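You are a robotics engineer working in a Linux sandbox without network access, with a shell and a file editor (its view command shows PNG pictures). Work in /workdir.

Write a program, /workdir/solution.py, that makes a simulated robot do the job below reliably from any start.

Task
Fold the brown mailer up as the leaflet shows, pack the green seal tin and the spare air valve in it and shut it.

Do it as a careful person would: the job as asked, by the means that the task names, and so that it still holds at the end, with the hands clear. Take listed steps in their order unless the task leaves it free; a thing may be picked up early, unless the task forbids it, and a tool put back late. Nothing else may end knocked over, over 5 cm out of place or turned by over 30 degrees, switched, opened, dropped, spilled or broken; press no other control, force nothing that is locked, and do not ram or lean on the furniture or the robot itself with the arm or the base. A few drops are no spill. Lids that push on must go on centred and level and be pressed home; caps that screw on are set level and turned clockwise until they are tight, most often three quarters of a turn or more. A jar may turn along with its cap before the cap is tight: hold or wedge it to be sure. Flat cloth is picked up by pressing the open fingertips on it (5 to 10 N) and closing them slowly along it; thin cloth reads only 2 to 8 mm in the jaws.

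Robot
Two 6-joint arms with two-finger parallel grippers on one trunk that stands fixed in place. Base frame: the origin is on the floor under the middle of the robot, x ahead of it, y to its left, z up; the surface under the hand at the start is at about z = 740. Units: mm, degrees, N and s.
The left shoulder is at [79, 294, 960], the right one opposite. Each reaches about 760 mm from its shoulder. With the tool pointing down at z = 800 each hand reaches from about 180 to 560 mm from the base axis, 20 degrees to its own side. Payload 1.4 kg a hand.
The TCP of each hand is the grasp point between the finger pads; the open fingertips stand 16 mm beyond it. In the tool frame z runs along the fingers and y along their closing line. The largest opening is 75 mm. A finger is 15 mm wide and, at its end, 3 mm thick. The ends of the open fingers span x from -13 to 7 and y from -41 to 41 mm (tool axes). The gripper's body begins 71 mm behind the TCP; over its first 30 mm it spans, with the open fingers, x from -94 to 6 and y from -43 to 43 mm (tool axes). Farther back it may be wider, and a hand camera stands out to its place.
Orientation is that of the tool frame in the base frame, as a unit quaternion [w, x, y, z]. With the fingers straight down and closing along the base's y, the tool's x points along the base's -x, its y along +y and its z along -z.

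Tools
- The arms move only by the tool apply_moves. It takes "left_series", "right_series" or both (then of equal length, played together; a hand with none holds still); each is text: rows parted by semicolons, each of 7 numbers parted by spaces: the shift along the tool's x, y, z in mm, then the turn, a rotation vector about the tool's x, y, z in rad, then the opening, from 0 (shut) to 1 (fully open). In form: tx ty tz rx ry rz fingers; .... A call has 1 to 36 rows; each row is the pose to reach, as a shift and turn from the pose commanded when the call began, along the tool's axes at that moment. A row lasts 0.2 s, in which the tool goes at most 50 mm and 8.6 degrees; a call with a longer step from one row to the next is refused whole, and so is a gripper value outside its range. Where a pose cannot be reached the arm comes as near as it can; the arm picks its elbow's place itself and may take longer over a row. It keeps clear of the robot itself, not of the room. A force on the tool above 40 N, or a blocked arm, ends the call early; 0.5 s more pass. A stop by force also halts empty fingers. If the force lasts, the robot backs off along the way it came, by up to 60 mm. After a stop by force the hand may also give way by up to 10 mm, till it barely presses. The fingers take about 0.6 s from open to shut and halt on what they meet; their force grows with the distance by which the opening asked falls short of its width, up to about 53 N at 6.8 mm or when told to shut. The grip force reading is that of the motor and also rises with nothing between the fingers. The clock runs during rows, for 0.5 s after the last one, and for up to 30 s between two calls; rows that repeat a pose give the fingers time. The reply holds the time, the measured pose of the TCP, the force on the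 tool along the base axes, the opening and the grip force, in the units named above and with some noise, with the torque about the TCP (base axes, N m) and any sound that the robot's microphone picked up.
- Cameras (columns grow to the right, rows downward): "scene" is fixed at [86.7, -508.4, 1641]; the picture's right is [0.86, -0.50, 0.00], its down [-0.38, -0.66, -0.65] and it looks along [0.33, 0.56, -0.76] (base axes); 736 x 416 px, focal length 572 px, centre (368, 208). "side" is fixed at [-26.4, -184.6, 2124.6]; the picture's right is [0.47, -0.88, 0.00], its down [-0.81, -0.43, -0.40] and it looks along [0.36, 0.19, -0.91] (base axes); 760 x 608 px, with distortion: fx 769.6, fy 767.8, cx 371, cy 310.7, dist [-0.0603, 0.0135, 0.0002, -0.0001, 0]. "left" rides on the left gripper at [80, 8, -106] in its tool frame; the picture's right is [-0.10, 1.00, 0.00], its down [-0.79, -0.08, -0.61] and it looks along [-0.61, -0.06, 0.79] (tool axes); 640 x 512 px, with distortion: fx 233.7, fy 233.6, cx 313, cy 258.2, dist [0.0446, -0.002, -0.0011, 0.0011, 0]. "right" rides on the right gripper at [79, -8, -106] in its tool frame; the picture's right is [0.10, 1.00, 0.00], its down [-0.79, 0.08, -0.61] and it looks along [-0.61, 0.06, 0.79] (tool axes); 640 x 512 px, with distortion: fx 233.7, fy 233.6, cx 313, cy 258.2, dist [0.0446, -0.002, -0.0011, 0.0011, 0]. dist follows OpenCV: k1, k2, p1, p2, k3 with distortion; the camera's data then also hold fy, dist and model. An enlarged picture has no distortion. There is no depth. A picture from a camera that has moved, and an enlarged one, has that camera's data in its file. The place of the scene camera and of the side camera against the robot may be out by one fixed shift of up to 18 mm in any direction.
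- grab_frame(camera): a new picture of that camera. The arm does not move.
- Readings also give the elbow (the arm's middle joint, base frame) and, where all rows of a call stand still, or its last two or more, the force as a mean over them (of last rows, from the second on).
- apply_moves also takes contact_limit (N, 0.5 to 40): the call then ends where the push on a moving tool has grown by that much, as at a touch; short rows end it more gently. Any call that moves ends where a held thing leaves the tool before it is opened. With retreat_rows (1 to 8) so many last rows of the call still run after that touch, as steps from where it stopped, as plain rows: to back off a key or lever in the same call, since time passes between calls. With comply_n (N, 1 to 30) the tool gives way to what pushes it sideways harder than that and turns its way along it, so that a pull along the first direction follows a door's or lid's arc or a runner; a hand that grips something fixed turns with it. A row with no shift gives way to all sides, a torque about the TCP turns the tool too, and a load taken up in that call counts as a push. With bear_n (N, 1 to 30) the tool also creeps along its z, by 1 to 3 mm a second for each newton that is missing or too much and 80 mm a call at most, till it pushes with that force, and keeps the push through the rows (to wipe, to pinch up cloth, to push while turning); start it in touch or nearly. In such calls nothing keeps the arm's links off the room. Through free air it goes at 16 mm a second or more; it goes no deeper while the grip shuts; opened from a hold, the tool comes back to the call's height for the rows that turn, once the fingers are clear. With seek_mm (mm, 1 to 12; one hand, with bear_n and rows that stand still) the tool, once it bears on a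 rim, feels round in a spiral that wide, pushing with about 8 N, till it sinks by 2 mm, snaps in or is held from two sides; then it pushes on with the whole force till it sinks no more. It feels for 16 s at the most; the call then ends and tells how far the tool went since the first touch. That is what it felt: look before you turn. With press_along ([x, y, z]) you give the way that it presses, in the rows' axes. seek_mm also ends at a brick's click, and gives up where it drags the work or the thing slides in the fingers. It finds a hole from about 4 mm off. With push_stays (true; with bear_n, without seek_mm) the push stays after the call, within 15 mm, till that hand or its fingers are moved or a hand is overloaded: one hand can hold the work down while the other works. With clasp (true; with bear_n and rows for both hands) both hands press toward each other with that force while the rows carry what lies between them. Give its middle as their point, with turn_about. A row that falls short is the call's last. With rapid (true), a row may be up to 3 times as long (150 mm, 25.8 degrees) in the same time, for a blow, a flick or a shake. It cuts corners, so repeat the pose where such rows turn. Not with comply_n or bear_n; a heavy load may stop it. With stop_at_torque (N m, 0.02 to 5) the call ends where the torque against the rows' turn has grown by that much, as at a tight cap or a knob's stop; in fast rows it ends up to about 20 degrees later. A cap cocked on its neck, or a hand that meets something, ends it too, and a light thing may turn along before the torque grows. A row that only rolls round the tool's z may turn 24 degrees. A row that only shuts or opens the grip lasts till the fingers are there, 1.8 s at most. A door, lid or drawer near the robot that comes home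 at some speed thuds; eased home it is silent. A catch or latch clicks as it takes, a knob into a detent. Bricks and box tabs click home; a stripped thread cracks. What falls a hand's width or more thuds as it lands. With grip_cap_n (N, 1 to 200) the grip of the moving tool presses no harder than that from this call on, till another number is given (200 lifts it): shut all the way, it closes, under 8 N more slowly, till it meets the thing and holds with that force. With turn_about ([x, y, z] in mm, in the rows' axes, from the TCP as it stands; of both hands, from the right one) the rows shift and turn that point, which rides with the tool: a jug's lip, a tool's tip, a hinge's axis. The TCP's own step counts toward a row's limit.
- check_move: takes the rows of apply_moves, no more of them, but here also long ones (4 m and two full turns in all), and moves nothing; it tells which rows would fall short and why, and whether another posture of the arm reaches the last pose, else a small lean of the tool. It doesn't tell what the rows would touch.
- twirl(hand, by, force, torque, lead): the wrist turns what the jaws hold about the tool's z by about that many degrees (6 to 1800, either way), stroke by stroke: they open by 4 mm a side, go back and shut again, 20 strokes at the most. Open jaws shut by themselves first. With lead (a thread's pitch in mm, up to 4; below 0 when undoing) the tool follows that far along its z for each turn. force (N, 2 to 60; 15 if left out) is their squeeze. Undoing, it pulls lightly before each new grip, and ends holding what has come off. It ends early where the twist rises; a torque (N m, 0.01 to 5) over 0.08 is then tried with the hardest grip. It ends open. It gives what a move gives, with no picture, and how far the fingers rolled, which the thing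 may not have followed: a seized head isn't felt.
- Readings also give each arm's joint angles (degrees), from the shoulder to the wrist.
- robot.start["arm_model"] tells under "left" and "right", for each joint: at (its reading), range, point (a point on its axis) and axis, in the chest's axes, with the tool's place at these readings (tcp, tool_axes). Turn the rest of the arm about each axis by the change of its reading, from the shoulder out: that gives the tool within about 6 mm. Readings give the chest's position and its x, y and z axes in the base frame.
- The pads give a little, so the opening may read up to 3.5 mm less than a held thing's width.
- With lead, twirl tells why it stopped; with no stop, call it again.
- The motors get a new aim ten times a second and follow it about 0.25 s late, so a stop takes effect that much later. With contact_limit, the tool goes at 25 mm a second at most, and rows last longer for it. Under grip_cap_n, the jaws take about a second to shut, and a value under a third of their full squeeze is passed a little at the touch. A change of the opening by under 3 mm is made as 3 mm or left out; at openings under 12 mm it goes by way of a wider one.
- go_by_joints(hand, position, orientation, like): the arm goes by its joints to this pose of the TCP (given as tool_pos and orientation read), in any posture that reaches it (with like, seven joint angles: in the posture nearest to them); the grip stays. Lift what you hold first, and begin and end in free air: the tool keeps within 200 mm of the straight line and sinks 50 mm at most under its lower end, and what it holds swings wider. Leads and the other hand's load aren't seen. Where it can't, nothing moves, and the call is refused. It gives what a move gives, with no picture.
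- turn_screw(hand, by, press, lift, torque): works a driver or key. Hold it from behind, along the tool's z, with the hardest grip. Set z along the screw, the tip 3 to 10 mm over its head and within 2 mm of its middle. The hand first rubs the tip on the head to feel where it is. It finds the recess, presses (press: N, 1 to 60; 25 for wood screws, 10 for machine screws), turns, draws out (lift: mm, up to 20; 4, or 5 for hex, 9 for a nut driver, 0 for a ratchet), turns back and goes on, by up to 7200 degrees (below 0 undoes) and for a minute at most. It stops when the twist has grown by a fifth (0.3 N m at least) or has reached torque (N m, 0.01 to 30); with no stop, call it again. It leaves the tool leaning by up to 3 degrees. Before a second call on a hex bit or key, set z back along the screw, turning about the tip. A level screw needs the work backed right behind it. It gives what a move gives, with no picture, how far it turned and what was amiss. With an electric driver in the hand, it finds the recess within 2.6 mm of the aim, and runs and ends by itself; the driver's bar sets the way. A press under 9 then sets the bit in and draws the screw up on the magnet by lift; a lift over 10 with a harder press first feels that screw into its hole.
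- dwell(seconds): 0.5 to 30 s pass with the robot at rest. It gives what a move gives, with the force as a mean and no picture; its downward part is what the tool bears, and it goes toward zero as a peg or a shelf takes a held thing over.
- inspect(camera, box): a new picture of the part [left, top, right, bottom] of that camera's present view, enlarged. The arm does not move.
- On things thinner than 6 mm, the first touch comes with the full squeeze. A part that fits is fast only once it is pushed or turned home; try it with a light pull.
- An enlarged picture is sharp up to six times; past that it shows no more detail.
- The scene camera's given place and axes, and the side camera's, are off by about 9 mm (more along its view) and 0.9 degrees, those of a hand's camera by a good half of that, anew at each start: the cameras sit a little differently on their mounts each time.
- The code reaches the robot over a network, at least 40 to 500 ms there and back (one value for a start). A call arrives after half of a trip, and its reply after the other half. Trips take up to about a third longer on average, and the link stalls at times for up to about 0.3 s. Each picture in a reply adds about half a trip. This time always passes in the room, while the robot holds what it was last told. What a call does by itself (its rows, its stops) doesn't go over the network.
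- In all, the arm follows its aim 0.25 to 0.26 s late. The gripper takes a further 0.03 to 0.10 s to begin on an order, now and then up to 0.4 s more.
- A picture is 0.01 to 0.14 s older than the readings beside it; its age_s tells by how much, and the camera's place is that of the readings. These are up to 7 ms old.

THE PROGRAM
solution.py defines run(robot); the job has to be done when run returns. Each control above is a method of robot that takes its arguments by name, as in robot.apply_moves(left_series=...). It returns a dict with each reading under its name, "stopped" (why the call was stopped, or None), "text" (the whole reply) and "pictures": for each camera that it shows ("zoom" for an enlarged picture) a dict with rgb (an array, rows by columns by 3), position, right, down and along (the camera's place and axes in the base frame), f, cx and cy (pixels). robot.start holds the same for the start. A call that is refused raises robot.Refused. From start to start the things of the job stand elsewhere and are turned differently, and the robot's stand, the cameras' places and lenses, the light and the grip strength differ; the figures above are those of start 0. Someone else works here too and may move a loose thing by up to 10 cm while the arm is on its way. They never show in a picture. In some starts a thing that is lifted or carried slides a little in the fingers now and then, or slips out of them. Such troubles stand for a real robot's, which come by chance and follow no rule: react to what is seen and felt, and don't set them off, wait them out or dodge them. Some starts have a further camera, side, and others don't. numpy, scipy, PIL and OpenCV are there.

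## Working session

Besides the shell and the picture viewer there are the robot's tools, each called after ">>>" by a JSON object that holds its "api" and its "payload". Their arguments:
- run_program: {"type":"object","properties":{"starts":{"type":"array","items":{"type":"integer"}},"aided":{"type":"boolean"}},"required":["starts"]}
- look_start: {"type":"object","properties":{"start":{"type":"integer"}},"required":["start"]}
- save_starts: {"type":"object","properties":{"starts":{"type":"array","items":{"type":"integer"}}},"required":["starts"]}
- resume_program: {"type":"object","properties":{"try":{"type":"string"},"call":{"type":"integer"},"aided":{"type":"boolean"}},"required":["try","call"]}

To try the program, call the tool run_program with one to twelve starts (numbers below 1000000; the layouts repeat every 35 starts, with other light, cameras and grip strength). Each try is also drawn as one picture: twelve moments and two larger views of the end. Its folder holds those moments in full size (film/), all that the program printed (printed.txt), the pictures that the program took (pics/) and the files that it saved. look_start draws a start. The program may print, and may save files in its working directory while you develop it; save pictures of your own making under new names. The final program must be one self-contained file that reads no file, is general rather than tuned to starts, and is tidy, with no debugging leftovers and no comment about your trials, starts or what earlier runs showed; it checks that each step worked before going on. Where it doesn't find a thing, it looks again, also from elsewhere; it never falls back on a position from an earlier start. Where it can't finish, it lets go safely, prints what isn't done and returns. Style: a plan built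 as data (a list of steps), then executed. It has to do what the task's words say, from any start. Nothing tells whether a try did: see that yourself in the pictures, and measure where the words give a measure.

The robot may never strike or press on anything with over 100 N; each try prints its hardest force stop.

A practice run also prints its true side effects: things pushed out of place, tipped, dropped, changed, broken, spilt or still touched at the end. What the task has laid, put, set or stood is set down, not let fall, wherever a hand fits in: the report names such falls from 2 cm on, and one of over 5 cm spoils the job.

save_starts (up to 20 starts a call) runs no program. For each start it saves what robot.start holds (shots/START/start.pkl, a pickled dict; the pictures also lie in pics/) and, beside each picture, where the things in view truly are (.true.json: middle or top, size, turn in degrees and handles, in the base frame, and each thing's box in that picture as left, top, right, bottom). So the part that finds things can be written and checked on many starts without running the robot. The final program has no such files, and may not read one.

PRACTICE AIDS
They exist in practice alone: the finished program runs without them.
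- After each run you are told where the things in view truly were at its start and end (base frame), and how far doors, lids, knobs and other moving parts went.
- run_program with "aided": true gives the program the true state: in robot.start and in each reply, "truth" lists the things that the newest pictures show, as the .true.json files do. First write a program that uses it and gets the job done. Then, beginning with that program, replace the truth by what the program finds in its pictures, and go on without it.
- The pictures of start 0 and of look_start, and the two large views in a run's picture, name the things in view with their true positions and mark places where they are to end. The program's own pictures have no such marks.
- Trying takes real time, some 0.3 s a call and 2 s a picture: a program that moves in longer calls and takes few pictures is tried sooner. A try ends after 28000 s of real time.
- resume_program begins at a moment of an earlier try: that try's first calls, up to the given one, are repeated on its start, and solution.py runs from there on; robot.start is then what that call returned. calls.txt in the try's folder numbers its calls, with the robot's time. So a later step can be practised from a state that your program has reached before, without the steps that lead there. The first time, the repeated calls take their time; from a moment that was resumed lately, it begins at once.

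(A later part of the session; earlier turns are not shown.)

>>> {"api": "run_program", "payload": {"starts": [108,130,131,132,133,134,135,136,137,138,139,140], "aided": false}}

```text
start 108: the program ran to its end; ended at 589 s after 378 calls; force stops 2, the hardest at 45 N; side effects: none; picture: runs/165_start108/film.png
truly, at the start (base frame, mm): brown mailer middle [447.0, -25.0, 741.0], turned -82.0 degrees; green seal tin middle [506.0, 349.0, 748.0], turned 11.0 degrees; brown mailer inside top [451.0, -25.0, 743.0], turned -82.0 degrees; spare air valve middle [420.0, -317.0, 749.0], turned 23.0 degrees; brown mailer right front ear middle [383.0, -148.0, 741.0], turned to -0.0 degrees (shut 90.0, open 0.0); brown mailer front wall middle [366.0, -37.0, 741.0], turned to 0.0 degrees (shut 90.0, open 0.0); brown mailer right outer wall middle [465.0, -148.0, 741.0], turned to -0.0 degrees (shut 90.0, open 0.0); brown mailer right wall top middle [469.0, -182.0, 741.0], turned to -0.0 degrees (shut 90.0, open 0.0); brown mailer right inner wall middle [474.0, -214.0, 741.0], turned to -0.0 degrees (shut 90.0, open 0.0); brown mailer left front ear middle [352.0, 75.0, 741.0], turned to -0.0 degrees (shut 90.0, open 0.0); brown mailer right back ear middle [543.0, -125.0, 741.0], turned to 0.0 degrees (shut 90.0, open 0.0); brown mailer back wall middle [529.0, -14.0, 741.0], turned to -0.0 degrees (shut 90.0, open 0.0); brown mailer left outer wall middle [430.0, 98.0, 741.0], turned to -0.0 degrees (shut 90.0, open 0.0); brown mailer left wall top middle [425.0, 131.0, 741.0], turned to -0.0 degrees (shut 90.0, open 0.0); brown mailer right lid wing middle [623.0, -106.0, 741.0], turned to 0.0 degrees (shut 90.0, open 0.0); brown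 mailer left back ear middle [511.0, 97.0, 741.0], turned to 0.0 degrees (shut 90.0, open 0.0)
truly, at the end (base frame, mm): brown mailer middle [422.0, -179.0, 741.0], turned -77.0 degrees; green seal tin middle [506.0, 349.0, 748.0], turned 11.0 degrees; brown mailer inside top [426.0, -178.0, 743.0], turned -77.0 degrees; spare air valve middle [405.0, -431.0, 749.0], turned 2.0 degrees; brown mailer left inner wall middle [386.0, -30.0, 818.0], turned to 1.3 degrees (shut 90.0, open 0.0); brown mailer left lid wing middle [451.0, -64.0, 852.0], turned to 1.2 degrees (shut 90.0, open 0.0); brown mailer left wall top middle [391.0, -48.0, 792.0], turned to 2.8 degrees (shut 90.0, open 0.0); brown mailer right wall top middle [442.0, -266.0, 803.0], turned to 82.7 degrees (shut 90.0, open 0.0); brown mailer front wall middle [371.0, -191.0, 772.0], turned to 88.6 degrees (shut 90.0, open 0.0); brown mailer right front ear middle [414.0, -273.0, 771.0], turned to 89.5 degrees (shut 90.0, open 0.0); brown mailer right inner wall middle [442.0, -263.0, 774.0], turned to 96.6 degrees (shut 90.0, open 0.0); brown mailer left front ear middle [373.0, -101.0, 771.0], turned to 96.8 degrees (shut 90.0, open 0.0); brown mailer right outer wall middle [443.0, -270.0, 772.0], turned to 89.6 degrees (shut 90.0, open 0.0); brown mailer left outer wall middle [396.0, -69.0, 765.0], turned to 50.7 degrees (shut 90.0, open 0.0); brown mailer lid middle [475.0, -166.0, 852.0], turned to -0.6 degrees (shut 90.0, open 0.0); brown mailer left back ear middle [430.0, -85.0, 771.0], turned to 92.6 degrees (shut 90.0, open 0.0)
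truly, parts that move: brown mailer right front ear turns from 90 (shut) to 0 (open) degrees: -0 at the start, -21 to 165.6 on the way, 89.5 at the end; brown mailer front wall turns from 90 (shut) to 0 (open) degrees: 0 at the start, -3.3 to 145.7 on the way, 88.6 at the end; brown mailer right outer wall turns from 90 (shut) to 0 (open) degrees: -0 at the start, -1.5 to 90.4 on the way, 89.6 at the end; brown mailer right wall top turns from 90 (shut) to 0 (open) degrees: -0 at the start, -0.1 to 97.9 on the way, 82.7 at the end; brown mailer right inner wall turns from 90 (shut) to 0 (open) degrees: -0 at the start, -0.1 to 111.3 on the way, 96.6 at the end; brown mailer left front ear turns from 90 (shut) to 0 (open) degrees: -0 at the start, -21 to 165.8 on the way, 96.8 at the end; brown mailer right back ear turns from 90 (shut) to 0 (open) degrees: 0 at the start, -0.1 to 155.9 on the way, 89.4 at the end; brown mailer back wall turns from 90 (shut) to 0 (open) degrees: -0 at the start, -0 to 136.4 on the way, 88.2 at the end
locking the left side: stopped in row 4 (left hand): the force on the tool passed its limit at 45 N (the readings are from after the stop); the commanded pose is now the measured one
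locking the left side: the inner wall does not come up to the outer one
locking the left side: stopped in row 2 (left hand): the force on the tool passed its limit at 40 N (the readings are from after the stop); the commanded pose is now the measured one
locking the left side: the inner wall does not come up to the outer one
roll the left side in and lock it: the side wall's tab has not clicked
Not done: roll the left side in and lock it; let go of the finished tray; pack the valve; pack the tin; fold the right wing; fold the left wing; fold the tuck flap; tuck the flap in; press the lid home

start 130: the program ran to its end; ended at 838 s after 570 calls; force stops 0; side effects: none; picture: runs/165_start130/film.png
truly, at the start (base frame, mm): brown mailer middle [519.0, 11.0, 741.0], turned 59.0 degrees; green seal tin middle [512.0, 458.0, 748.0], turned 0.0 degrees; brown mailer inside top [515.0, 13.0, 743.0], turned 59.0 degrees; spare air valve middle [598.0, -277.0, 749.0], turned -143.0 degrees; brown mailer left inner wall middle [420.0, -152.0, 741.0], turned to -0.0 degrees (shut 90.0, open 0.0); brown mailer right lid wing middle [434.0, 184.0, 741.0], turned to 0.0 degrees (shut 90.0, open 0.0); brown mailer tuck flap middle [314.0, 135.0, 741.0], turned to -0.0 degrees (shut 90.0, open 0.0); brown mailer left wall top middle [437.0, -124.0, 741.0], turned to -0.0 degrees (shut 90.0, open 0.0); leaflet middle [675.0, 498.0, 873.0], turned -90.0 degrees
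truly, at the end (base frame, mm): brown mailer middle [434.0, -9.0, 741.0], turned -112.0 degrees; green seal tin middle [445.0, 18.0, 751.0], turned -23.0 degrees; spare air valve middle [419.0, -35.0, 752.0], turned 156.0 degrees; brown mailer right wall top middle [400.0, -92.0, 803.0], turned to 82.0 degrees (shut 90.0, open 0.0); brown mailer right outer wall middle [399.0, -96.0, 772.0], turned to 89.6 degrees (shut 90.0, open 0.0); brown mailer right front ear middle [373.0, -81.0, 771.0], turned to 89.5 degrees (shut 90.0, open 0.0); brown mailer right inner wall middle [401.0, -89.0, 774.0], turned to 97.3 degrees (shut 90.0, open 0.0); brown mailer right back ear middle [426.0, -103.0, 770.0], turned to 89.5 degrees (shut 90.0, open 0.0); brown mailer left front ear middle [441.0, 86.0, 771.0], turned to 89.5 degrees (shut 90.0, open 0.0); brown mailer left wall top middle [468.0, 74.0, 803.0], turned to 80.3 degrees (shut 90.0, open 0.0); brown mailer left outer wall middle [469.0, 78.0, 772.0], turned to 89.6 degrees (shut 90.0, open 0.0); brown mailer left inner wall middle [467.0, 71.0, 774.0], turned to 98.9 degrees (shut 90.0, open 0.0); brown mailer left lid wing middle [466.0, 65.0, 778.0], turned to 94.0 degrees (shut 90.0, open 0.0); brown mailer front wall middle [386.0, 11.0, 772.0], turned to 89.2 degrees (shut 90.0, open 0.0); brown mailer tuck flap middle [389.0, 10.0, 771.0], turned to 88.1 degrees (shut 90.0, open 0.0); brown mailer lid middle [434.0, -9.0, 800.0], turned to 91.5 degrees (shut 90.0, open 0.0)
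truly, parts that move: brown mailer left inner wall turns from 90 (shut) to 0 (open) degrees: -0 at the start, -0 to 110.5 on the way, 98.9 at the end; brown mailer right lid wing turns from 90 (shut) to 0 (open) degrees: 0 at the start, 0 to 162.3 on the way, 95 at the end; brown mailer tuck flap turns from 90 (shut) to 0 (open) degrees: -0 at the start, -0.8 to 129.4 on the way, 88.1 at the end; brown mailer left wall top turns from 90 (shut) to 0 (open) degrees: -0 at the start, -0 to 99.6 on the way, 80.3 at the end; brown mailer lid turns from 90 (shut) to 0 (open) degrees: -0 at the start, -21.9 to 91.5 on the way, 91.5 at the end; brown mailer right back ear turns from 90 (shut) to 0 (open) degrees: 0 at the start, -5.3 to 156.9 on the way, 89.5 at the end; brown mailer back wall turns from 90 (shut) to 0 (open) degrees: -0 at the start, -0 to 137.4 on the way, 91.2 at the end; brown mailer left lid wing turns from 90 (shut) to 0 (open) degrees: 0 at the start, 0 to 160.9 on the way, 94 at the end
The mailer is folded, packed and shut.

start 131: the program ran to its end; ended at 313 s after 159 calls; force stops 0; side effects: none; picture: runs/165_start131/film.png
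truly, at the start (base frame, mm): brown mailer middle [412.0, -95.0, 741.0], turned -125.0 degrees; green seal tin middle [382.0, 186.0, 748.0], turned 98.0 degrees; brown mailer inside top [415.0, -97.0, 743.0], turned -125.0 degrees; spare air valve middle [428.0, -342.0, 749.0], turned -18.0 degrees; brown mailer front wall middle [345.0, -48.0, 741.0], turned to 0.0 degrees (shut 90.0, open 0.0); brown mailer left front ear middle [410.0, 44.0, 741.0], turned to -0.0 degrees (shut 90.0, open 0.0); brown mailer right front ear middle [282.0, -141.0, 741.0], turned to -0.0 degrees (shut 90.0, open 0.0); brown mailer left outer wall middle [483.0, 7.0, 741.0], turned to -0.0 degrees (shut 90.0, open 0.0); brown mailer left wall top middle [502.0, 35.0, 741.0], turned to -0.0 degrees (shut 90.0, open 0.0); brown mailer left inner wall middle [521.0, 62.0, 741.0], turned to -0.0 degrees (shut 90.0, open 0.0); brown mailer right outer wall middle [342.0, -197.0, 741.0], turned to -0.0 degrees (shut 90.0, open 0.0); brown mailer right wall top middle [322.0, -224.0, 741.0], turned to -0.0 degrees (shut 90.0, open 0.0); brown mailer back wall middle [480.0, -141.0, 741.0], turned to -0.0 degrees (shut 90.0, open 0.0); brown mailer left back ear middle [542.0, -48.0, 741.0], turned to 0.0 degrees (shut 90.0, open 0.0); brown mailer right inner wall middle [304.0, -252.0, 741.0], turned to -0.0 degrees (shut 90.0, open 0.0); brown mailer right back ear middle [414.0, -233.0, 741.0], turned to 0.0 degrees (shut 90.0, open 0.0)
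truly, at the end (base frame, mm): brown mailer middle [412.0, -95.0, 741.0], turned -125.0 degrees; green seal tin middle [382.0, 186.0, 748.0], turned 98.0 degrees; brown mailer inside top [415.0, -97.0, 743.0], turned -125.0 degrees; spare air valve middle [428.0, -342.0, 749.0], turned -18.0 degrees; brown mailer right inner wall middle [304.0, -252.0, 741.0], turned to -0.0 degrees (shut 90.0, open 0.0); brown mailer right wall top middle [322.0, -224.0, 741.0], turned to -0.0 degrees (shut 90.0, open 0.0); brown mailer right outer wall middle [342.0, -197.0, 741.0], turned to -0.0 degrees (shut 90.0, open 0.0); brown mailer right back ear middle [414.0, -233.0, 741.0], turned to 0.0 degrees (shut 90.0, open 0.0); brown mailer right front ear middle [282.0, -141.0, 741.0], turned to -0.0 degrees (shut 90.0, open 0.0); brown mailer right lid wing middle [486.0, -273.0, 741.0], turned to 0.0 degrees (shut 90.0, open 0.0); brown mailer back wall middle [480.0, -141.0, 741.0], turned to -0.0 degrees (shut 90.0, open 0.0); brown mailer front wall middle [345.0, -48.0, 741.0], turned to 0.0 degrees (shut 90.0, open 0.0); brown mailer lid middle [546.0, -187.0, 741.0], turned to -0.0 degrees (shut 90.0, open 0.0); leaflet middle [641.0, 333.0, 873.0], turned -74.0 degrees; brown mailer tuck flap middle [609.0, -231.0, 741.0], turned to -0.0 degrees (shut 90.0, open 0.0); brown mailer left front ear middle [410.0, 44.0, 741.0], turned to -0.0 degrees (shut 90.0, open 0.0)
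truly, parts that move: brown mailer front wall turns from 90 (shut) to 0 (open) degrees: 0 at the start, 0 to 0 on the way, 0 at the end; brown mailer left front ear turns from 90 (shut) to 0 (open) degrees: -0 at the start, -0 to -0 on the way, -0 at the end; brown mailer right front ear turns from 90 (shut) to 0 (open) degrees: -0 at the start, -0 to -0 on the way, -0 at the end; brown mailer left outer wall turns from 90 (shut) to 0 (open) degrees: -0 at the start, -0 to -0 on the way, -0 at the end; brown mailer left wall top turns from 90 (shut) to 0 (open) degrees: -0 at the start, -0 to -0 on the way, -0 at the end; brown mailer left inner wall turns from 90 (shut) to 0 (open) degrees: -0 at the start, -0 to -0 on the way, -0 at the end; brown mailer right outer wall turns from 90 (shut) to 0 (open) degrees: -0 at the start, -0 to -0 on the way, -0 at the end; brown mailer right wall top turns from 90 (shut) to 0 (open) degrees: -0 at the start, -0 to -0 on the way, -0 at the end
find the blank and calibrate: the leaflet is not in view
  return _methods._mean(a, axis=axis, dtype=dtype,
  ret = ret.dtype.type(ret / rcount)
find the blank and calibrate: the leaflet is not in view
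find the blank and calibrate: the leaflet is not in view
Not done: find the blank and calibrate; make room: the valve; make room: the tin; turn the blank; raise the back wall; raise the front wall; fold the left ears in; fold the right ears in; hold both walls upright; raise the right side; roll the right side in and lock it; let go of the half-locked tray; raise the left side; roll the left side in and lock it; let go of the finished tray; pack the valve; pack the tin; fold the right wing; fold the left wing; fold the tuck flap; tuck the flap in; press the lid home

start 132: the program ran to its end; ended at 784 s after 537 calls; force stops 0; side effects: none; picture: runs/165_start132/film.png
truly, at the start (base frame, mm): brown mailer middle [319.0, 9.0, 741.0], turned -111.0 degrees; green seal tin middle [303.0, 305.0, 748.0], turned 34.0 degrees; brown mailer inside top [323.0, 8.0, 743.0], turned -111.0 degrees; spare air valve middle [460.0, -229.0, 749.0], turned 169.0 degrees; brown mailer left front ear middle [284.0, 143.0, 741.0], turned to -0.0 degrees (shut 90.0, open 0.0); brown mailer right back ear middle [355.0, -124.0, 741.0], turned to 0.0 degrees (shut 90.0, open 0.0); brown mailer left outer wall middle [363.0, 125.0, 741.0], turned to -0.0 degrees (shut 90.0, open 0.0); brown mailer right lid wing middle [434.0, -146.0, 741.0], turned to 0.0 degrees (shut 90.0, open 0.0); brown mailer left wall top middle [375.0, 157.0, 741.0], turned to -0.0 degrees (shut 90.0, open 0.0); brown mailer right wall top middle [263.0, -138.0, 741.0], turned to -0.0 degrees (shut 90.0, open 0.0); brown mailer front wall middle [243.0, 38.0, 741.0], turned to 0.0 degrees (shut 90.0, open 0.0); brown mailer right outer wall middle [275.0, -107.0, 741.0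], turned to -0.0 degrees (shut 90.0, open 0.0); brown mailer left inner wall middle [387.0, 188.0, 741.0], turned to -0.0 degrees (shut 90.0, open 0.0); brown mailer right inner wall middle [252.0, -169.0, 741.0], turned to -0.0 degrees (shut 90.0, open 0.0); brown mailer left back ear middle [434.0, 86.0, 741.0], turned to 0.0 degrees (shut 90.0, open 0.0); brown mailer back wall middle [396.0, -20.0, 741.0], turned to -0.0 degrees (shut 90.0, open 0.0)
truly, at the end (base frame, mm): brown mailer middle [377.0, 32.0, 741.0], turned -81.0 degrees; green seal tin middle [303.0, 305.0, 748.0], turned 34.0 degrees; brown mailer inside top [381.0, 33.0, 743.0], turned -81.0 degrees; spare air valve middle [396.0, -573.0, 749.0], turned 172.0 degrees; brown mailer left lid wing middle [412.0, 144.0, 852.0], turned to 1.2 degrees (shut 90.0, open 0.0); brown mailer left wall top middle [362.0, 121.0, 803.0], turned to 81.9 degrees (shut 90.0, open 0.0); brown mailer left front ear middle [333.0, 117.0, 771.0], turned to 89.5 degrees (shut 90.0, open 0.0); brown mailer left outer wall middle [362.0, 125.0, 772.0], turned to 89.6 degrees (shut 90.0, open 0.0); brown mailer left inner wall middle [363.0, 118.0, 774.0], turned to 97.3 degrees (shut 90.0, open 0.0); brown mailer tuck flap middle [431.0, 41.0, 929.0], turned to 0.1 degrees (shut 90.0, open 0.0); brown mailer left back ear middle [391.0, 126.0, 771.0], turned to 89.4 degrees (shut 90.0, open 0.0); brown mailer lid middle [429.0, 41.0, 852.0], turned to -0.7 degrees (shut 90.0, open 0.0); brown mailer front wall middle [326.0, 24.0, 772.0], turned to 89.8 degrees (shut 90.0, open 0.0); brown mailer back wall middle [428.0, 41.0, 772.0], turned to 89.4 degrees (shut 90.0, open 0.0); brown mailer right wall top middle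 [391.0, -57.0, 803.0], turned to 84.8 degrees (shut 90.0, open 0.0); leaflet middle [582.0, 380.0, 873.0], turned -93.0 degrees
truly, parts that move: brown mailer left front ear turns from 90 (shut) to 0 (open) degrees: -0 at the start, -22.4 to 165.9 on the way, 89.5 at the end; brown mailer right back ear turns from 90 (shut) to 0 (open) degrees: 0 at the start, -0.2 to 156.6 on the way, 89.4 at the end; brown mailer left outer wall turns from 90 (shut) to 0 (open) degrees: -0 at the start, -1.4 to 90.4 on the way, 89.6 at the end; brown mailer right lid wing turns from 90 (shut) to 0 (open) degrees: 0 at the start, 0 to 0.1 on the way, 0.1 at the end; brown mailer left wall top turns from 90 (shut) to 0 (open) degrees: -0 at the start, -0 to 99.4 on the way, 81.9 at the end; brown mailer right wall top turns from 90 (shut) to 0 (open) degrees: -0 at the start, -0.1 to 98.9 on the way, 84.8 at the end; brown mailer front wall turns from 90 (shut) to 0 (open) degrees: 0 at the start, -3.3 to 146.2 on the way, 89.8 at the end; brown mailer right outer wall turns from 90 (shut) to 0 (open) degrees: -0 at the start, -2 to 90.4 on the way, 89.6 at the end
pack the valve: the valve is not in view
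pack the valve: the valve is not in view
pack the valve: the valve is not in view
pack the valve: the valve is not in view
pack the valve: the valve is not in view
Not done: pack the valve; pack the tin; fold the right wing; fold the left wing; fold the tuck flap; tuck the flap in; press the lid home

start 133: the program ran to its end; ended at 1092 s after 533 calls; force stops 0; side effects: none; picture: runs/165_start133/film.png
truly, at the start (base frame, mm): brown mailer middle [399.0, 3.0, 741.0], turned -129.0 degrees; green seal tin middle [481.0, 292.0, 748.0], turned -169.0 degrees; brown mailer inside top [402.0, 0.0, 743.0], turned -129.0 degrees; spare air valve middle [271.0, -236.0, 749.0], turned 94.0 degrees; brown mailer right back ear middle [391.0, -136.0, 741.0], turned to 0.0 degrees (shut 90.0, open 0.0); brown mailer right lid wing middle [460.0, -181.0, 741.0], turned to 0.0 degrees (shut 90.0, open 0.0); brown mailer right wall top middle [300.0, -120.0, 741.0], turned to -0.0 degrees (shut 90.0, open 0.0); brown mailer right inner wall middle [280.0, -146.0, 741.0], turned to -0.0 degrees (shut 90.0, open 0.0); brown mailer right outer wall middle [321.0, -94.0, 741.0], turned to -0.0 degrees (shut 90.0, open 0.0); brown mailer back wall middle [463.0, -49.0, 741.0], turned to -0.0 degrees (shut 90.0, open 0.0); brown mailer lid middle [526.0, -99.0, 741.0], turned to -0.0 degrees (shut 90.0, open 0.0); brown mailer right front ear middle [266.0, -35.0, 741.0], turned to -0.0 degrees (shut 90.0, open 0.0); brown mailer front wall middle [335.0, 54.0, 741.0], turned to 0.0 degrees (shut 90.0, open 0.0); brown mailer tuck flap middle [586.0, -147.0, 741.0], turned to -0.0 degrees (shut 90.0, open 0.0); brown mailer left front ear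 middle [407.0, 141.0, 741.0], turned to -0.0 degrees (shut 90.0, open 0.0); brown mailer left lid wing middle [591.0, -18.0, 741.0], turned to 0.0 degrees (shut 90.0, open 0.0)
truly, at the end (base frame, mm): brown mailer middle [429.0, -17.0, 741.0], turned -109.0 degrees; green seal tin middle [435.0, 7.0, 751.0], turned 171.0 degrees; brown mailer inside top [433.0, -18.0, 743.0], turned -109.0 degrees; spare air valve middle [419.0, -51.0, 752.0], turned -19.0 degrees; brown mailer right wall top middle [400.0, -102.0, 803.0], turned to 84.2 degrees (shut 90.0, open 0.0); brown mailer right front ear middle [372.0, -92.0, 771.0], turned to 89.4 degrees (shut 90.0, open 0.0); brown mailer right outer wall middle [398.0, -105.0, 772.0], turned to 89.6 degrees (shut 90.0, open 0.0); brown mailer right inner wall middle [401.0, -98.0, 774.0], turned to 95.1 degrees (shut 90.0, open 0.0); brown mailer right lid wing middle [404.0, -92.0, 778.0], turned to 95.1 degrees (shut 90.0, open 0.0); brown mailer right back ear middle [426.0, -111.0, 770.0], turned to 89.5 degrees (shut 90.0, open 0.0); brown mailer left front ear middle [431.0, 78.0, 771.0], turned to 89.5 degrees (shut 90.0, open 0.0); brown mailer left wall top middle [459.0, 69.0, 803.0], turned to 79.9 degrees (shut 90.0, open 0.0); brown mailer left outer wall middle [460.0, 72.0, 772.0], turned to 89.6 degrees (shut 90.0, open 0.0); brown mailer left inner wall middle [458.0, 65.0, 774.0], turned to 99.3 degrees (shut 90.0, open 0.0); brown mailer left lid wing middle [457.0, 59.0, 778.0], turned to 95.0 degrees (shut 90.0, open 0.0); brown mailer front wall middle [380.0, 1.0, 772.0], turned to 89.2 degrees (shut 90.0, open 0.0)
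truly, parts that move: brown mailer right back ear turns from 90 (shut) to 0 (open) degrees: 0 at the start, -0.1 to 153.6 on the way, 89.5 at the end; brown mailer right lid wing turns from 90 (shut) to 0 (open) degrees: 0 at the start, 0 to 161.5 on the way, 95.1 at the end; brown mailer right wall top turns from 90 (shut) to 0 (open) degrees: -0 at the start, -0.1 to 98.6 on the way, 84.2 at the end; brown mailer right inner wall turns from 90 (shut) to 0 (open) degrees: -0 at the start, -0.1 to 110.7 on the way, 95.1 at the end; brown mailer right outer wall turns from 90 (shut) to 0 (open) degrees: -0 at the start, -1.9 to 90.4 on the way, 89.6 at the end; brown mailer back wall turns from 90 (shut) to 0 (open) degrees: -0 at the start, -0 to 136.8 on the way, 91.2 at the end; brown mailer lid turns from 90 (shut) to 0 (open) degrees: -0 at the start, -17.8 to 91.5 on the way, 91.3 at the end; brown mailer right front ear turns from 90 (shut) to 0 (open) degrees: -0 at the start, -20 to 164.4 on the way, 89.4 at the end
The mailer is folded, packed and shut.

start 134: the program ran to its end; ended at 918 s after 613 calls; force stops 0; side effects: none; picture: runs/165_start134/film.png
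truly, at the start (base frame, mm): brown mailer middle [479.0, -64.0, 741.0], turned 42.0 degrees; green seal tin middle [459.0, 358.0, 748.0], turned -131.0 degrees; brown mailer inside top [476.0, -61.0, 743.0], turned 42.0 degrees; spare air valve middle [514.0, -292.0, 749.0], turned -132.0 degrees; brown mailer tuck flap middle [318.0, 113.0, 741.0], turned to -0.0 degrees (shut 90.0, open 0.0); brown mailer left back ear middle [341.0, -80.0, 741.0], turned to 0.0 degrees (shut 90.0, open 0.0); brown mailer left wall top middle [362.0, -170.0, 741.0], turned to -0.0 degrees (shut 90.0, open 0.0); brown mailer left inner wall middle [338.0, -192.0, 741.0], turned to -0.0 degrees (shut 90.0, open 0.0); brown mailer left outer wall middle [387.0, -147.0, 741.0], turned to -0.0 degrees (shut 90.0, open 0.0); brown mailer lid middle [370.0, 56.0, 741.0], turned to -0.0 degrees (shut 90.0, open 0.0); brown mailer left lid wing middle [293.0, -14.0, 741.0], turned to 0.0 degrees (shut 90.0, open 0.0); brown mailer right lid wing middle [447.0, 126.0, 741.0], turned to 0.0 degrees (shut 90.0, open 0.0); brown mailer left front ear middle [450.0, -199.0, 741.0], turned to -0.0 degrees (shut 90.0, open 0.0); brown mailer back wall middle [424.0, -3.0, 741.0], turned to -0.0 degrees (shut 90.0, open 0.0); brown mailer right back ear middle [508.0, 71.0, 741.0], turned to 0.0 degrees (shut 90.0, open 0.0); brown mailer front wall middle [534.0, -125.0, 741.0], turned to 0.0 degrees (shut 90.0, open 0.0)
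truly, at the end (base frame, mm): brown mailer middle [440.0, 0.0, 741.0], turned -110.0 degrees; green seal tin middle [446.0, 26.0, 751.0], turned -153.0 degrees; brown mailer inside top [444.0, -1.0, 743.0], turned -110.0 degrees; spare air valve middle [427.0, -30.0, 752.0], turned 158.0 degrees; brown mailer right wall top middle [409.0, -85.0, 803.0], turned to 83.3 degrees (shut 90.0, open 0.0); brown mailer right outer wall middle [408.0, -88.0, 772.0], turned to 89.6 degrees (shut 90.0, open 0.0); brown mailer right front ear middle [382.0, -75.0, 771.0], turned to 89.5 degrees (shut 90.0, open 0.0); brown mailer right inner wall middle [410.0, -81.0, 774.0], turned to 96.0 degrees (shut 90.0, open 0.0); brown mailer right lid wing middle [414.0, -76.0, 778.0], turned to 94.6 degrees (shut 90.0, open 0.0); brown mailer right back ear middle [436.0, -94.0, 770.0], turned to 89.5 degrees (shut 90.0, open 0.0); brown mailer left front ear middle [443.0, 95.0, 771.0], turned to 89.5 degrees (shut 90.0, open 0.0); brown mailer left wall top middle [470.0, 85.0, 803.0], turned to 82.5 degrees (shut 90.0, open 0.0); brown mailer left outer wall middle [471.0, 88.0, 772.0], turned to 89.6 degrees (shut 90.0, open 0.0); brown mailer left lid wing middle [468.0, 75.0, 778.0], turned to 94.9 degrees (shut 90.0, open 0.0); brown mailer left inner wall middle [469.0, 81.0, 774.0], turned to 96.7 degrees (shut 90.0, open 0.0); brown mailer front wall middle [391.0, 18.0, 772.0], turned to 89.2 degrees (shut 90.0, open 0.0)
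truly, parts that move: brown mailer tuck flap turns from 90 (shut) to 0 (open) degrees: -0 at the start, -0.4 to 130.2 on the way, 88.2 at the end; brown mailer left back ear turns from 90 (shut) to 0 (open) degrees: 0 at the start, -0.2 to 155.4 on the way, 89.5 at the end; brown mailer left wall top turns from 90 (shut) to 0 (open) degrees: -0 at the start, -0 to 98.8 on the way, 82.5 at the end; brown mailer left inner wall turns from 90 (shut) to 0 (open) degrees: -0 at the start, -0 to 110.8 on the way, 96.7 at the end; brown mailer left outer wall turns from 90 (shut) to 0 (open) degrees: -0 at the start, -1.4 to 90.3 on the way, 89.6 at the end; brown mailer lid turns from 90 (shut) to 0 (open) degrees: -0 at the start, -22.3 to 91.5 on the way, 91.4 at the end; brown mailer left lid wing turns from 90 (shut) to 0 (open) degrees: 0 at the start, 0 to 162.3 on the way, 94.9 at the end; brown mailer right lid wing turns from 90 (shut) to 0 (open) degrees: 0 at the start, 0 to 161.8 on the way, 94.6 at the end
The mailer is folded, packed and shut.

start 135: the program ran to its end; ended at 1015 s after 637 calls; force stops 0; side effects: none; picture: runs/165_start135/film.png
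truly, at the start (base frame, mm): brown mailer middle [440.0, 57.0, 741.0], turned -81.0 degrees; green seal tin middle [500.0, 421.0, 748.0], turned -48.0 degrees; brown mailer inside top [444.0, 57.0, 743.0], turned -81.0 degrees; spare air valve middle [576.0, -81.0, 749.0], turned 7.0 degrees; brown mailer left inner wall middle [409.0, 245.0, 741.0], turned to -0.0 degrees (shut 90.0, open 0.0); brown mailer right inner wall middle [470.0, -132.0, 741.0], turned to -0.0 degrees (shut 90.0, open 0.0); brown mailer right front ear middle [378.0, -67.0, 741.0], turned to -0.0 degrees (shut 90.0, open 0.0); brown mailer left wall top middle [415.0, 213.0, 741.0], turned to -0.0 degrees (shut 90.0, open 0.0); brown mailer right wall top middle [465.0, -99.0, 741.0], turned to -0.0 degrees (shut 90.0, open 0.0); brown mailer left front ear middle [342.0, 155.0, 741.0], turned to -0.0 degrees (shut 90.0, open 0.0); brown mailer right outer wall middle [459.0, -66.0, 741.0], turned to -0.0 degrees (shut 90.0, open 0.0); brown mailer left outer wall middle [420.0, 179.0, 741.0], turned to -0.0 degrees (shut 90.0, open 0.0)
truly, at the end (base frame, mm): brown mailer middle [430.0, -27.0, 741.0], turned -110.0 degrees; green seal tin middle [440.0, -4.0, 751.0], turned -67.0 degrees; brown mailer right wall top middle [399.0, -112.0, 803.0], turned to 83.4 degrees (shut 90.0, open 0.0); brown mailer right outer wall middle [398.0, -115.0, 772.0], turned to 89.6 degrees (shut 90.0, open 0.0); brown mailer right inner wall middle [400.0, -108.0, 774.0], turned to 95.9 degrees (shut 90.0, open 0.0); brown mailer right lid wing middle [404.0, -103.0, 778.0], turned to 94.6 degrees (shut 90.0, open 0.0); brown mailer left front ear middle [435.0, 67.0, 771.0], turned to 89.5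 degrees (shut 90.0, open 0.0); brown mailer left wall top middle [462.0, 57.0, 803.0], turned to 80.9 degrees (shut 90.0, open 0.0); brown mailer left outer wall middle [463.0, 60.0, 772.0], turned to 89.6 degrees (shut 90.0, open 0.0); brown mailer left inner wall middle [461.0, 53.0, 774.0], turned to 98.3 degrees (shut 90.0, open 0.0); brown mailer left lid wing middle [460.0, 47.0, 778.0], turned to 94.4 degrees (shut 90.0, open 0.0); brown mailer front wall middle [382.0, -9.0, 772.0], turned to 89.2 degrees (shut 90.0, open 0.0); brown mailer tuck flap middle [385.0, -10.0, 771.0], turned to 88.1 degrees (shut 90.0, open 0.0); brown mailer lid middle [431.0, -28.0, 800.0], turned to 91.5 degrees (shut 90.0, open 0.0); brown mailer left back ear middle [489.0, 47.0, 770.0], turned to 89.5 degrees (shut 90.0, open 0.0); brown mailer back wall middle [478.0, -45.0, 772.0], turned to 91.2 degrees (shut 90.0, open 0.0)
truly, parts that move: brown mailer left inner wall turns from 90 (shut) to 0 (open) degrees: -0 at the start, -0 to 110.9 on the way, 98.3 at the end; brown mailer right inner wall turns from 90 (shut) to 0 (open) degrees: -0 at the start, -0.2 to 110.9 on the way, 95.9 at the end; brown mailer right front ear turns from 90 (shut) to 0 (open) degrees: -0 at the start, -21.5 to 165.8 on the way, 89.5 at the end; brown mailer left wall top turns from 90 (shut) to 0 (open) degrees: -0 at the start, -0 to 98.5 on the way, 80.9 at the end; brown mailer right wall top turns from 90 (shut) to 0 (open) degrees: -0 at the start, -0.2 to 98.7 on the way, 83.4 at the end; brown mailer left front ear turns from 90 (shut) to 0 (open) degrees: -0 at the start, -21.5 to 164.9 on the way, 89.5 at the end; brown mailer right outer wall turns from 90 (shut) to 0 (open)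 degrees: -0 at the start, -1.4 to 90.4 on the way, 89.6 at the end; brown mailer left outer wall turns from 90 (shut) to 0 (open) degrees: -0 at the start, -1.4 to 90.4 on the way, 89.6 at the end
The mailer is folded, packed and shut.

start 136: the program ran to its end; ended at 881 s after 579 calls; force stops 0; side effects: none; picture: runs/165_start136/film.png
truly, at the start (base frame, mm): brown mailer middle [419.0, -37.0, 741.0], turned 47.0 degrees; green seal tin middle [404.0, 312.0, 748.0], turned -4.0 degrees; brown mailer inside top [416.0, -34.0, 743.0], turned 47.0 degrees; spare air valve middle [396.0, -347.0, 749.0], turned 24.0 degrees; brown mailer lid middle [301.0, 74.0, 741.0], turned to -0.0 degrees (shut 90.0, open 0.0); brown mailer left wall top middle [312.0, -153.0, 741.0], turned to -0.0 degrees (shut 90.0, open 0.0); brown mailer left front ear middle [402.0, -174.0, 741.0], turned to -0.0 degrees (shut 90.0, open 0.0); brown mailer left outer wall middle [335.0, -128.0, 741.0], turned to -0.0 degrees (shut 90.0, open 0.0); brown mailer left inner wall middle [289.0, -177.0, 741.0], turned to -0.0 degrees (shut 90.0, open 0.0); brown mailer back wall middle [359.0, 19.0, 741.0], turned to -0.0 degrees (shut 90.0, open 0.0); brown mailer right lid wing middle [372.0, 150.0, 741.0], turned to 0.0 degrees (shut 90.0, open 0.0); brown mailer tuck flap middle [244.0, 126.0, 741.0], turned to -0.0 degrees (shut 90.0, open 0.0); brown mailer right back ear middle [437.0, 100.0, 741.0], turned to 0.0 degrees (shut 90.0, open 0.0); brown mailer left lid wing middle [229.0, -3.0, 741.0], turned to 0.0 degrees (shut 90.0, open 0.0); brown mailer left back ear middle [284.0, -65.0, 741.0], turned to 0.0 degrees (shut 90.0, open 0.0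); brown mailer front wall middle [479.0, -93.0, 741.0], turned to 0.0 degrees (shut 90.0, open 0.0)
truly, at the end (base frame, mm): brown mailer middle [434.0, -2.0, 741.0], turned -107.0 degrees; green seal tin middle [442.0, 20.0, 751.0], turned -20.0 degrees; brown mailer inside top [438.0, -3.0, 743.0], turned -107.0 degrees; spare air valve middle [424.0, -33.0, 752.0], turned -16.0 degrees; brown mailer right wall top middle [407.0, -88.0, 803.0], turned to 82.3 degrees (shut 90.0, open 0.0); brown mailer right front ear middle [379.0, -79.0, 771.0], turned to 89.5 degrees (shut 90.0, open 0.0); brown mailer right outer wall middle [406.0, -91.0, 772.0], turned to 89.6 degrees (shut 90.0, open 0.0); brown mailer right inner wall middle [408.0, -84.0, 774.0], turned to 97.0 degrees (shut 90.0, open 0.0); brown mailer left front ear middle [432.0, 93.0, 771.0], turned to 89.5 degrees (shut 90.0, open 0.0); brown mailer left wall top middle [460.0, 85.0, 803.0], turned to 80.9 degrees (shut 90.0, open 0.0); brown mailer right back ear middle [434.0, -96.0, 770.0], turned to 89.5 degrees (shut 90.0, open 0.0); brown mailer left outer wall middle [461.0, 88.0, 772.0], turned to 89.6 degrees (shut 90.0, open 0.0); brown mailer left inner wall middle [459.0, 81.0, 774.0], turned to 98.3 degrees (shut 90.0, open 0.0); brown mailer left lid wing middle [458.0, 75.0, 778.0], turned to 95.0 degrees (shut 90.0, open 0.0); brown mailer front wall middle [384.0, 14.0, 772.0], turned to 89.2 degrees (shut 90.0, open 0.0); brown mailer tuck flap middle [387.0, 13.0, 771.0], turned to 88.1 degrees (shut 90.0, open 0.0)
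truly, parts that move: brown mailer lid turns from 90 (shut) to 0 (open) degrees: -0 at the start, -20.9 to 91.5 on the way, 91.5 at the end; brown mailer left wall top turns from 90 (shut) to 0 (open) degrees: -0 at the start, -0 to 99.2 on the way, 80.9 at the end; brown mailer left front ear turns from 90 (shut) to 0 (open) degrees: -0 at the start, -22 to 165.6 on the way, 89.5 at the end; brown mailer left outer wall turns from 90 (shut) to 0 (open) degrees: -0 at the start, -1.4 to 90.4 on the way, 89.6 at the end; brown mailer left inner wall turns from 90 (shut) to 0 (open) degrees: -0 at the start, -0 to 111.1 on the way, 98.3 at the end; brown mailer back wall turns from 90 (shut) to 0 (open) degrees: -0 at the start, -0 to 136.6 on the way, 91.2 at the end; brown mailer right lid wing turns from 90 (shut) to 0 (open) degrees: 0 at the start, 0 to 159.3 on the way, 93.1 at the end; brown mailer tuck flap turns from 90 (shut) to 0 (open) degrees: -0 at the start, -0.4 to 125.6 on the way, 88.1 at the end
The mailer is folded, packed and shut.

start 137: the program ran to its end; ended at 351 s after 269 calls; force stops 0; side effects: none; picture: runs/165_start137/film.png
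truly, at the start (base frame, mm): brown mailer middle [468.0, 74.0, 741.0], turned -65.0 degrees; green seal tin middle [494.0, 482.0, 748.0], turned -166.0 degrees; brown mailer inside top [471.0, 76.0, 743.0], turned -65.0 degrees; spare air valve middle [664.0, -114.0, 749.0], turned -169.0 degrees; brown mailer left inner wall middle [386.0, 247.0, 741.0], turned to -0.0 degrees (shut 90.0, open 0.0); brown mailer left wall top middle [400.0, 217.0, 741.0], turned to -0.0 degrees (shut 90.0, open 0.0); brown mailer left front ear middle [347.0, 141.0, 741.0], turned to -0.0 degrees (shut 90.0, open 0.0); brown mailer left outer wall middle [415.0, 186.0, 741.0], turned to -0.0 degrees (shut 90.0, open 0.0); brown mailer left back ear middle [493.0, 210.0, 741.0], turned to 0.0 degrees (shut 90.0, open 0.0); brown mailer front wall middle [394.0, 39.0, 741.0], turned to 0.0 degrees (shut 90.0, open 0.0); brown mailer back wall middle [542.0, 109.0, 741.0], turned to -0.0 degrees (shut 90.0, open 0.0); brown mailer left lid wing middle [570.0, 238.0, 741.0], turned to 0.0 degrees (shut 90.0, open 0.0); brown mailer lid middle [615.0, 143.0, 741.0], turned to -0.0 degrees (shut 90.0, open 0.0); brown mailer right front ear middle [443.0, -62.0, 741.0], turned to -0.0 degrees (shut 90.0, open 0.0); brown mailer right outer wall middle [521.0, -38.0, 741.0], turned to -0.0 degrees (shut 90.0, open 0.0); brown mailer right back ear middle [589.0, 7.0, 741.0], turned to 0.0 degrees (shut 90.0, open 0.0)
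truly, at the end (base frame, mm): brown mailer middle [468.0, 74.0, 741.0], turned -65.0 degrees; green seal tin middle [494.0, 482.0, 748.0], turned -166.0 degrees; brown mailer inside top [471.0, 76.0, 743.0], turned -65.0 degrees; spare air valve middle [664.0, -114.0, 749.0], turned -169.0 degrees; brown mailer right inner wall middle [549.0, -99.0, 741.0], turned to -0.0 degrees (shut 90.0, open 0.0); brown mailer right wall top middle [535.0, -69.0, 741.0], turned to -0.0 degrees (shut 90.0, open 0.0); brown mailer right outer wall middle [521.0, -38.0, 741.0], turned to -0.0 degrees (shut 90.0, open 0.0); brown mailer right back ear middle [589.0, 7.0, 741.0], turned to 0.0 degrees (shut 90.0, open 0.0); brown mailer right front ear middle [443.0, -62.0, 741.0], turned to -0.0 degrees (shut 90.0, open 0.0); brown mailer right lid wing middle [659.0, 49.0, 741.0], turned to 0.0 degrees (shut 90.0, open 0.0); brown mailer left inner wall middle [386.0, 247.0, 741.0], turned to -0.0 degrees (shut 90.0, open 0.0); brown mailer left wall top middle [400.0, 217.0, 741.0], turned to -0.0 degrees (shut 90.0, open 0.0); brown mailer left outer wall middle [415.0, 186.0, 741.0], turned to -0.0 degrees (shut 90.0, open 0.0); brown mailer left front ear middle [347.0, 141.0, 741.0], turned to -0.0 degrees (shut 90.0, open 0.0); brown mailer back wall middle [542.0, 109.0, 741.0], turned to -0.0 degrees (shut 90.0, open 0.0); brown mailer lid middle [615.0, 143.0, 741.0], turned to -0.0 degrees (shut 90.0, open 0.0)
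truly, parts that move: brown mailer left inner wall turns from 90 (shut) to 0 (open) degrees: -0 at the start, -0 to -0 on the way, -0 at the end; brown mailer left wall top turns from 90 (shut) to 0 (open) degrees: -0 at the start, -0 to -0 on the way, -0 at the end; brown mailer left front ear turns from 90 (shut) to 0 (open) degrees: -0 at the start, -0 to -0 on the way, -0 at the end; brown mailer left outer wall turns from 90 (shut) to 0 (open) degrees: -0 at the start, -0 to -0 on the way, -0 at the end; brown mailer left back ear turns from 90 (shut) to 0 (open) degrees: 0 at the start, 0 to 0 on the way, 0 at the end; brown mailer front wall turns from 90 (shut) to 0 (open) degrees: 0 at the start, 0 to 0 on the way, 0 at the end; brown mailer back wall turns from 90 (shut) to 0 (open) degrees: -0 at the start, -0 to -0 on the way, -0 at the end; brown mailer left lid wing turns from 90 (shut) to 0 (open) degrees: 0 at the start, 0 to 0 on the way, 0 at the end
make room: the valve: the valve can't be taken
make room: the valve: the valve can't be taken
make room: the valve: the valve can't be taken
make room: the valve: the valve can't be taken
make room: the valve: the valve can't be taken
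Not done: make room: the valve; make room: the tin; turn the blank; raise the back wall; raise the front wall; fold the left ears in; fold the right ears in; hold both walls upright; raise the right side; roll the right side in and lock it; let go of the half-locked tray; raise the left side; roll the left side in and lock it; let go of the finished tray; pack the valve; pack the tin; fold the right wing; fold the left wing; fold the tuck flap; tuck the flap in; press the lid home

start 138: the program ran to its end; ended at 856 s after 583 calls; force stops 0; side effects: none; picture: runs/165_start138/film.png
truly, at the start (base frame, mm): brown mailer middle [404.0, 35.0, 741.0], turned -115.0 degrees; green seal tin middle [362.0, 298.0, 748.0], turned 155.0 degrees; brown mailer inside top [407.0, 34.0, 743.0], turned -115.0 degrees; spare air valve middle [414.0, -302.0, 749.0], turned -6.0 degrees; brown mailer right wall top middle [338.0, -108.0, 741.0], turned to -0.0 degrees (shut 90.0, open 0.0); brown mailer right inner wall middle [324.0, -138.0, 741.0], turned to -0.0 degrees (shut 90.0, open 0.0); brown mailer right outer wall middle [352.0, -77.0, 741.0], turned to -0.0 degrees (shut 90.0, open 0.0); brown mailer front wall middle [329.0, 69.0, 741.0], turned to 0.0 degrees (shut 90.0, open 0.0); brown mailer right front ear middle [283.0, -33.0, 741.0], turned to -0.0 degrees (shut 90.0, open 0.0); brown mailer left front ear middle [377.0, 171.0, 741.0], turned to -0.0 degrees (shut 90.0, open 0.0); brown mailer right back ear middle [430.0, -101.0, 741.0], turned to 0.0 degrees (shut 90.0, open 0.0); brown mailer left outer wall middle [455.0, 148.0, 741.0], turned to -0.0 degrees (shut 90.0, open 0.0); brown mailer left wall top middle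 [470.0, 179.0, 741.0], turned to -0.0 degrees (shut 90.0, open 0.0); brown mailer right lid wing middle [508.0, -127.0, 741.0], turned to 0.0 degrees (shut 90.0, open 0.0); brown mailer back wall middle [478.0, 1.0, 741.0], turned to -0.0 degrees (shut 90.0, open 0.0); brown mailer left inner wall middle [483.0, 209.0, 741.0], turned to -0.0 degrees (shut 90.0, open 0.0)
truly, at the end (base frame, mm): brown mailer middle [429.0, -15.0, 741.0], turned -114.0 degrees; green seal tin middle [436.0, 8.0, 751.0], turned 131.0 degrees; brown mailer inside top [432.0, -17.0, 743.0], turned -114.0 degrees; spare air valve middle [415.0, -47.0, 752.0], turned -24.0 degrees; brown mailer right wall top middle [393.0, -98.0, 803.0], turned to 83.1 degrees (shut 90.0, open 0.0); brown mailer right outer wall middle [391.0, -101.0, 772.0], turned to 89.6 degrees (shut 90.0, open 0.0); brown mailer right inner wall middle [394.0, -94.0, 774.0], turned to 96.2 degrees (shut 90.0, open 0.0); brown mailer right lid wing middle [398.0, -89.0, 778.0], turned to 94.4 degrees (shut 90.0, open 0.0); brown mailer right back ear middle [419.0, -109.0, 770.0], turned to 89.5 degrees (shut 90.0, open 0.0); brown mailer left front ear middle [438.0, 79.0, 771.0], turned to 89.5 degrees (shut 90.0, open 0.0); brown mailer left wall top middle [465.0, 68.0, 803.0], turned to 81.4 degrees (shut 90.0, open 0.0); brown mailer left outer wall middle [466.0, 71.0, 772.0], turned to 89.6 degrees (shut 90.0, open 0.0); brown mailer left inner wall middle [463.0, 64.0, 774.0], turned to 97.8 degrees (shut 90.0, open 0.0); brown mailer left lid wing middle [462.0, 58.0, 778.0], turned to 94.5 degrees (shut 90.0, open 0.0); brown mailer front wall middle [381.0, 6.0, 772.0], turned to 89.2 degrees (shut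 90.0, open 0.0); brown mailer tuck flap middle [384.0, 4.0, 771.0], turned to 88.1 degrees (shut 90.0, open 0.0)
truly, parts that move: brown mailer right wall top turns from 90 (shut) to 0 (open) degrees: -0 at the start, -0.1 to 97.7 on the way, 83.1 at the end; brown mailer right inner wall turns from 90 (shut) to 0 (open) degrees: -0 at the start, -0.1 to 110 on the way, 96.2 at the end; brown mailer right outer wall turns from 90 (shut) to 0 (open) degrees: -0 at the start, -1.7 to 90.4 on the way, 89.6 at the end; brown mailer front wall turns from 90 (shut) to 0 (open) degrees: 0 at the start, -4 to 145 on the way, 89.2 at the end; brown mailer right front ear turns from 90 (shut) to 0 (open) degrees: -0 at the start, -19.2 to 165.2 on the way, 89.4 at the end; brown mailer left front ear turns from 90 (shut) to 0 (open) degrees: -0 at the start, -19.2 to 165.4 on the way, 89.5 at the end; brown mailer right back ear turns from 90 (shut) to 0 (open) degrees: 0 at the start, -0.1 to 145 on the way, 89.5 at the end; brown mailer left outer wall turns from 90 (shut) to 0 (open) degrees: -0 at the start, -1.5 to 90.4 on the way, 89.6 at the end
The mailer is folded, packed and shut.

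start 139: the program ran to its end; ended at 993 s after 562 calls; force stops 0; side effects: none; picture: runs/165_start139/film.png
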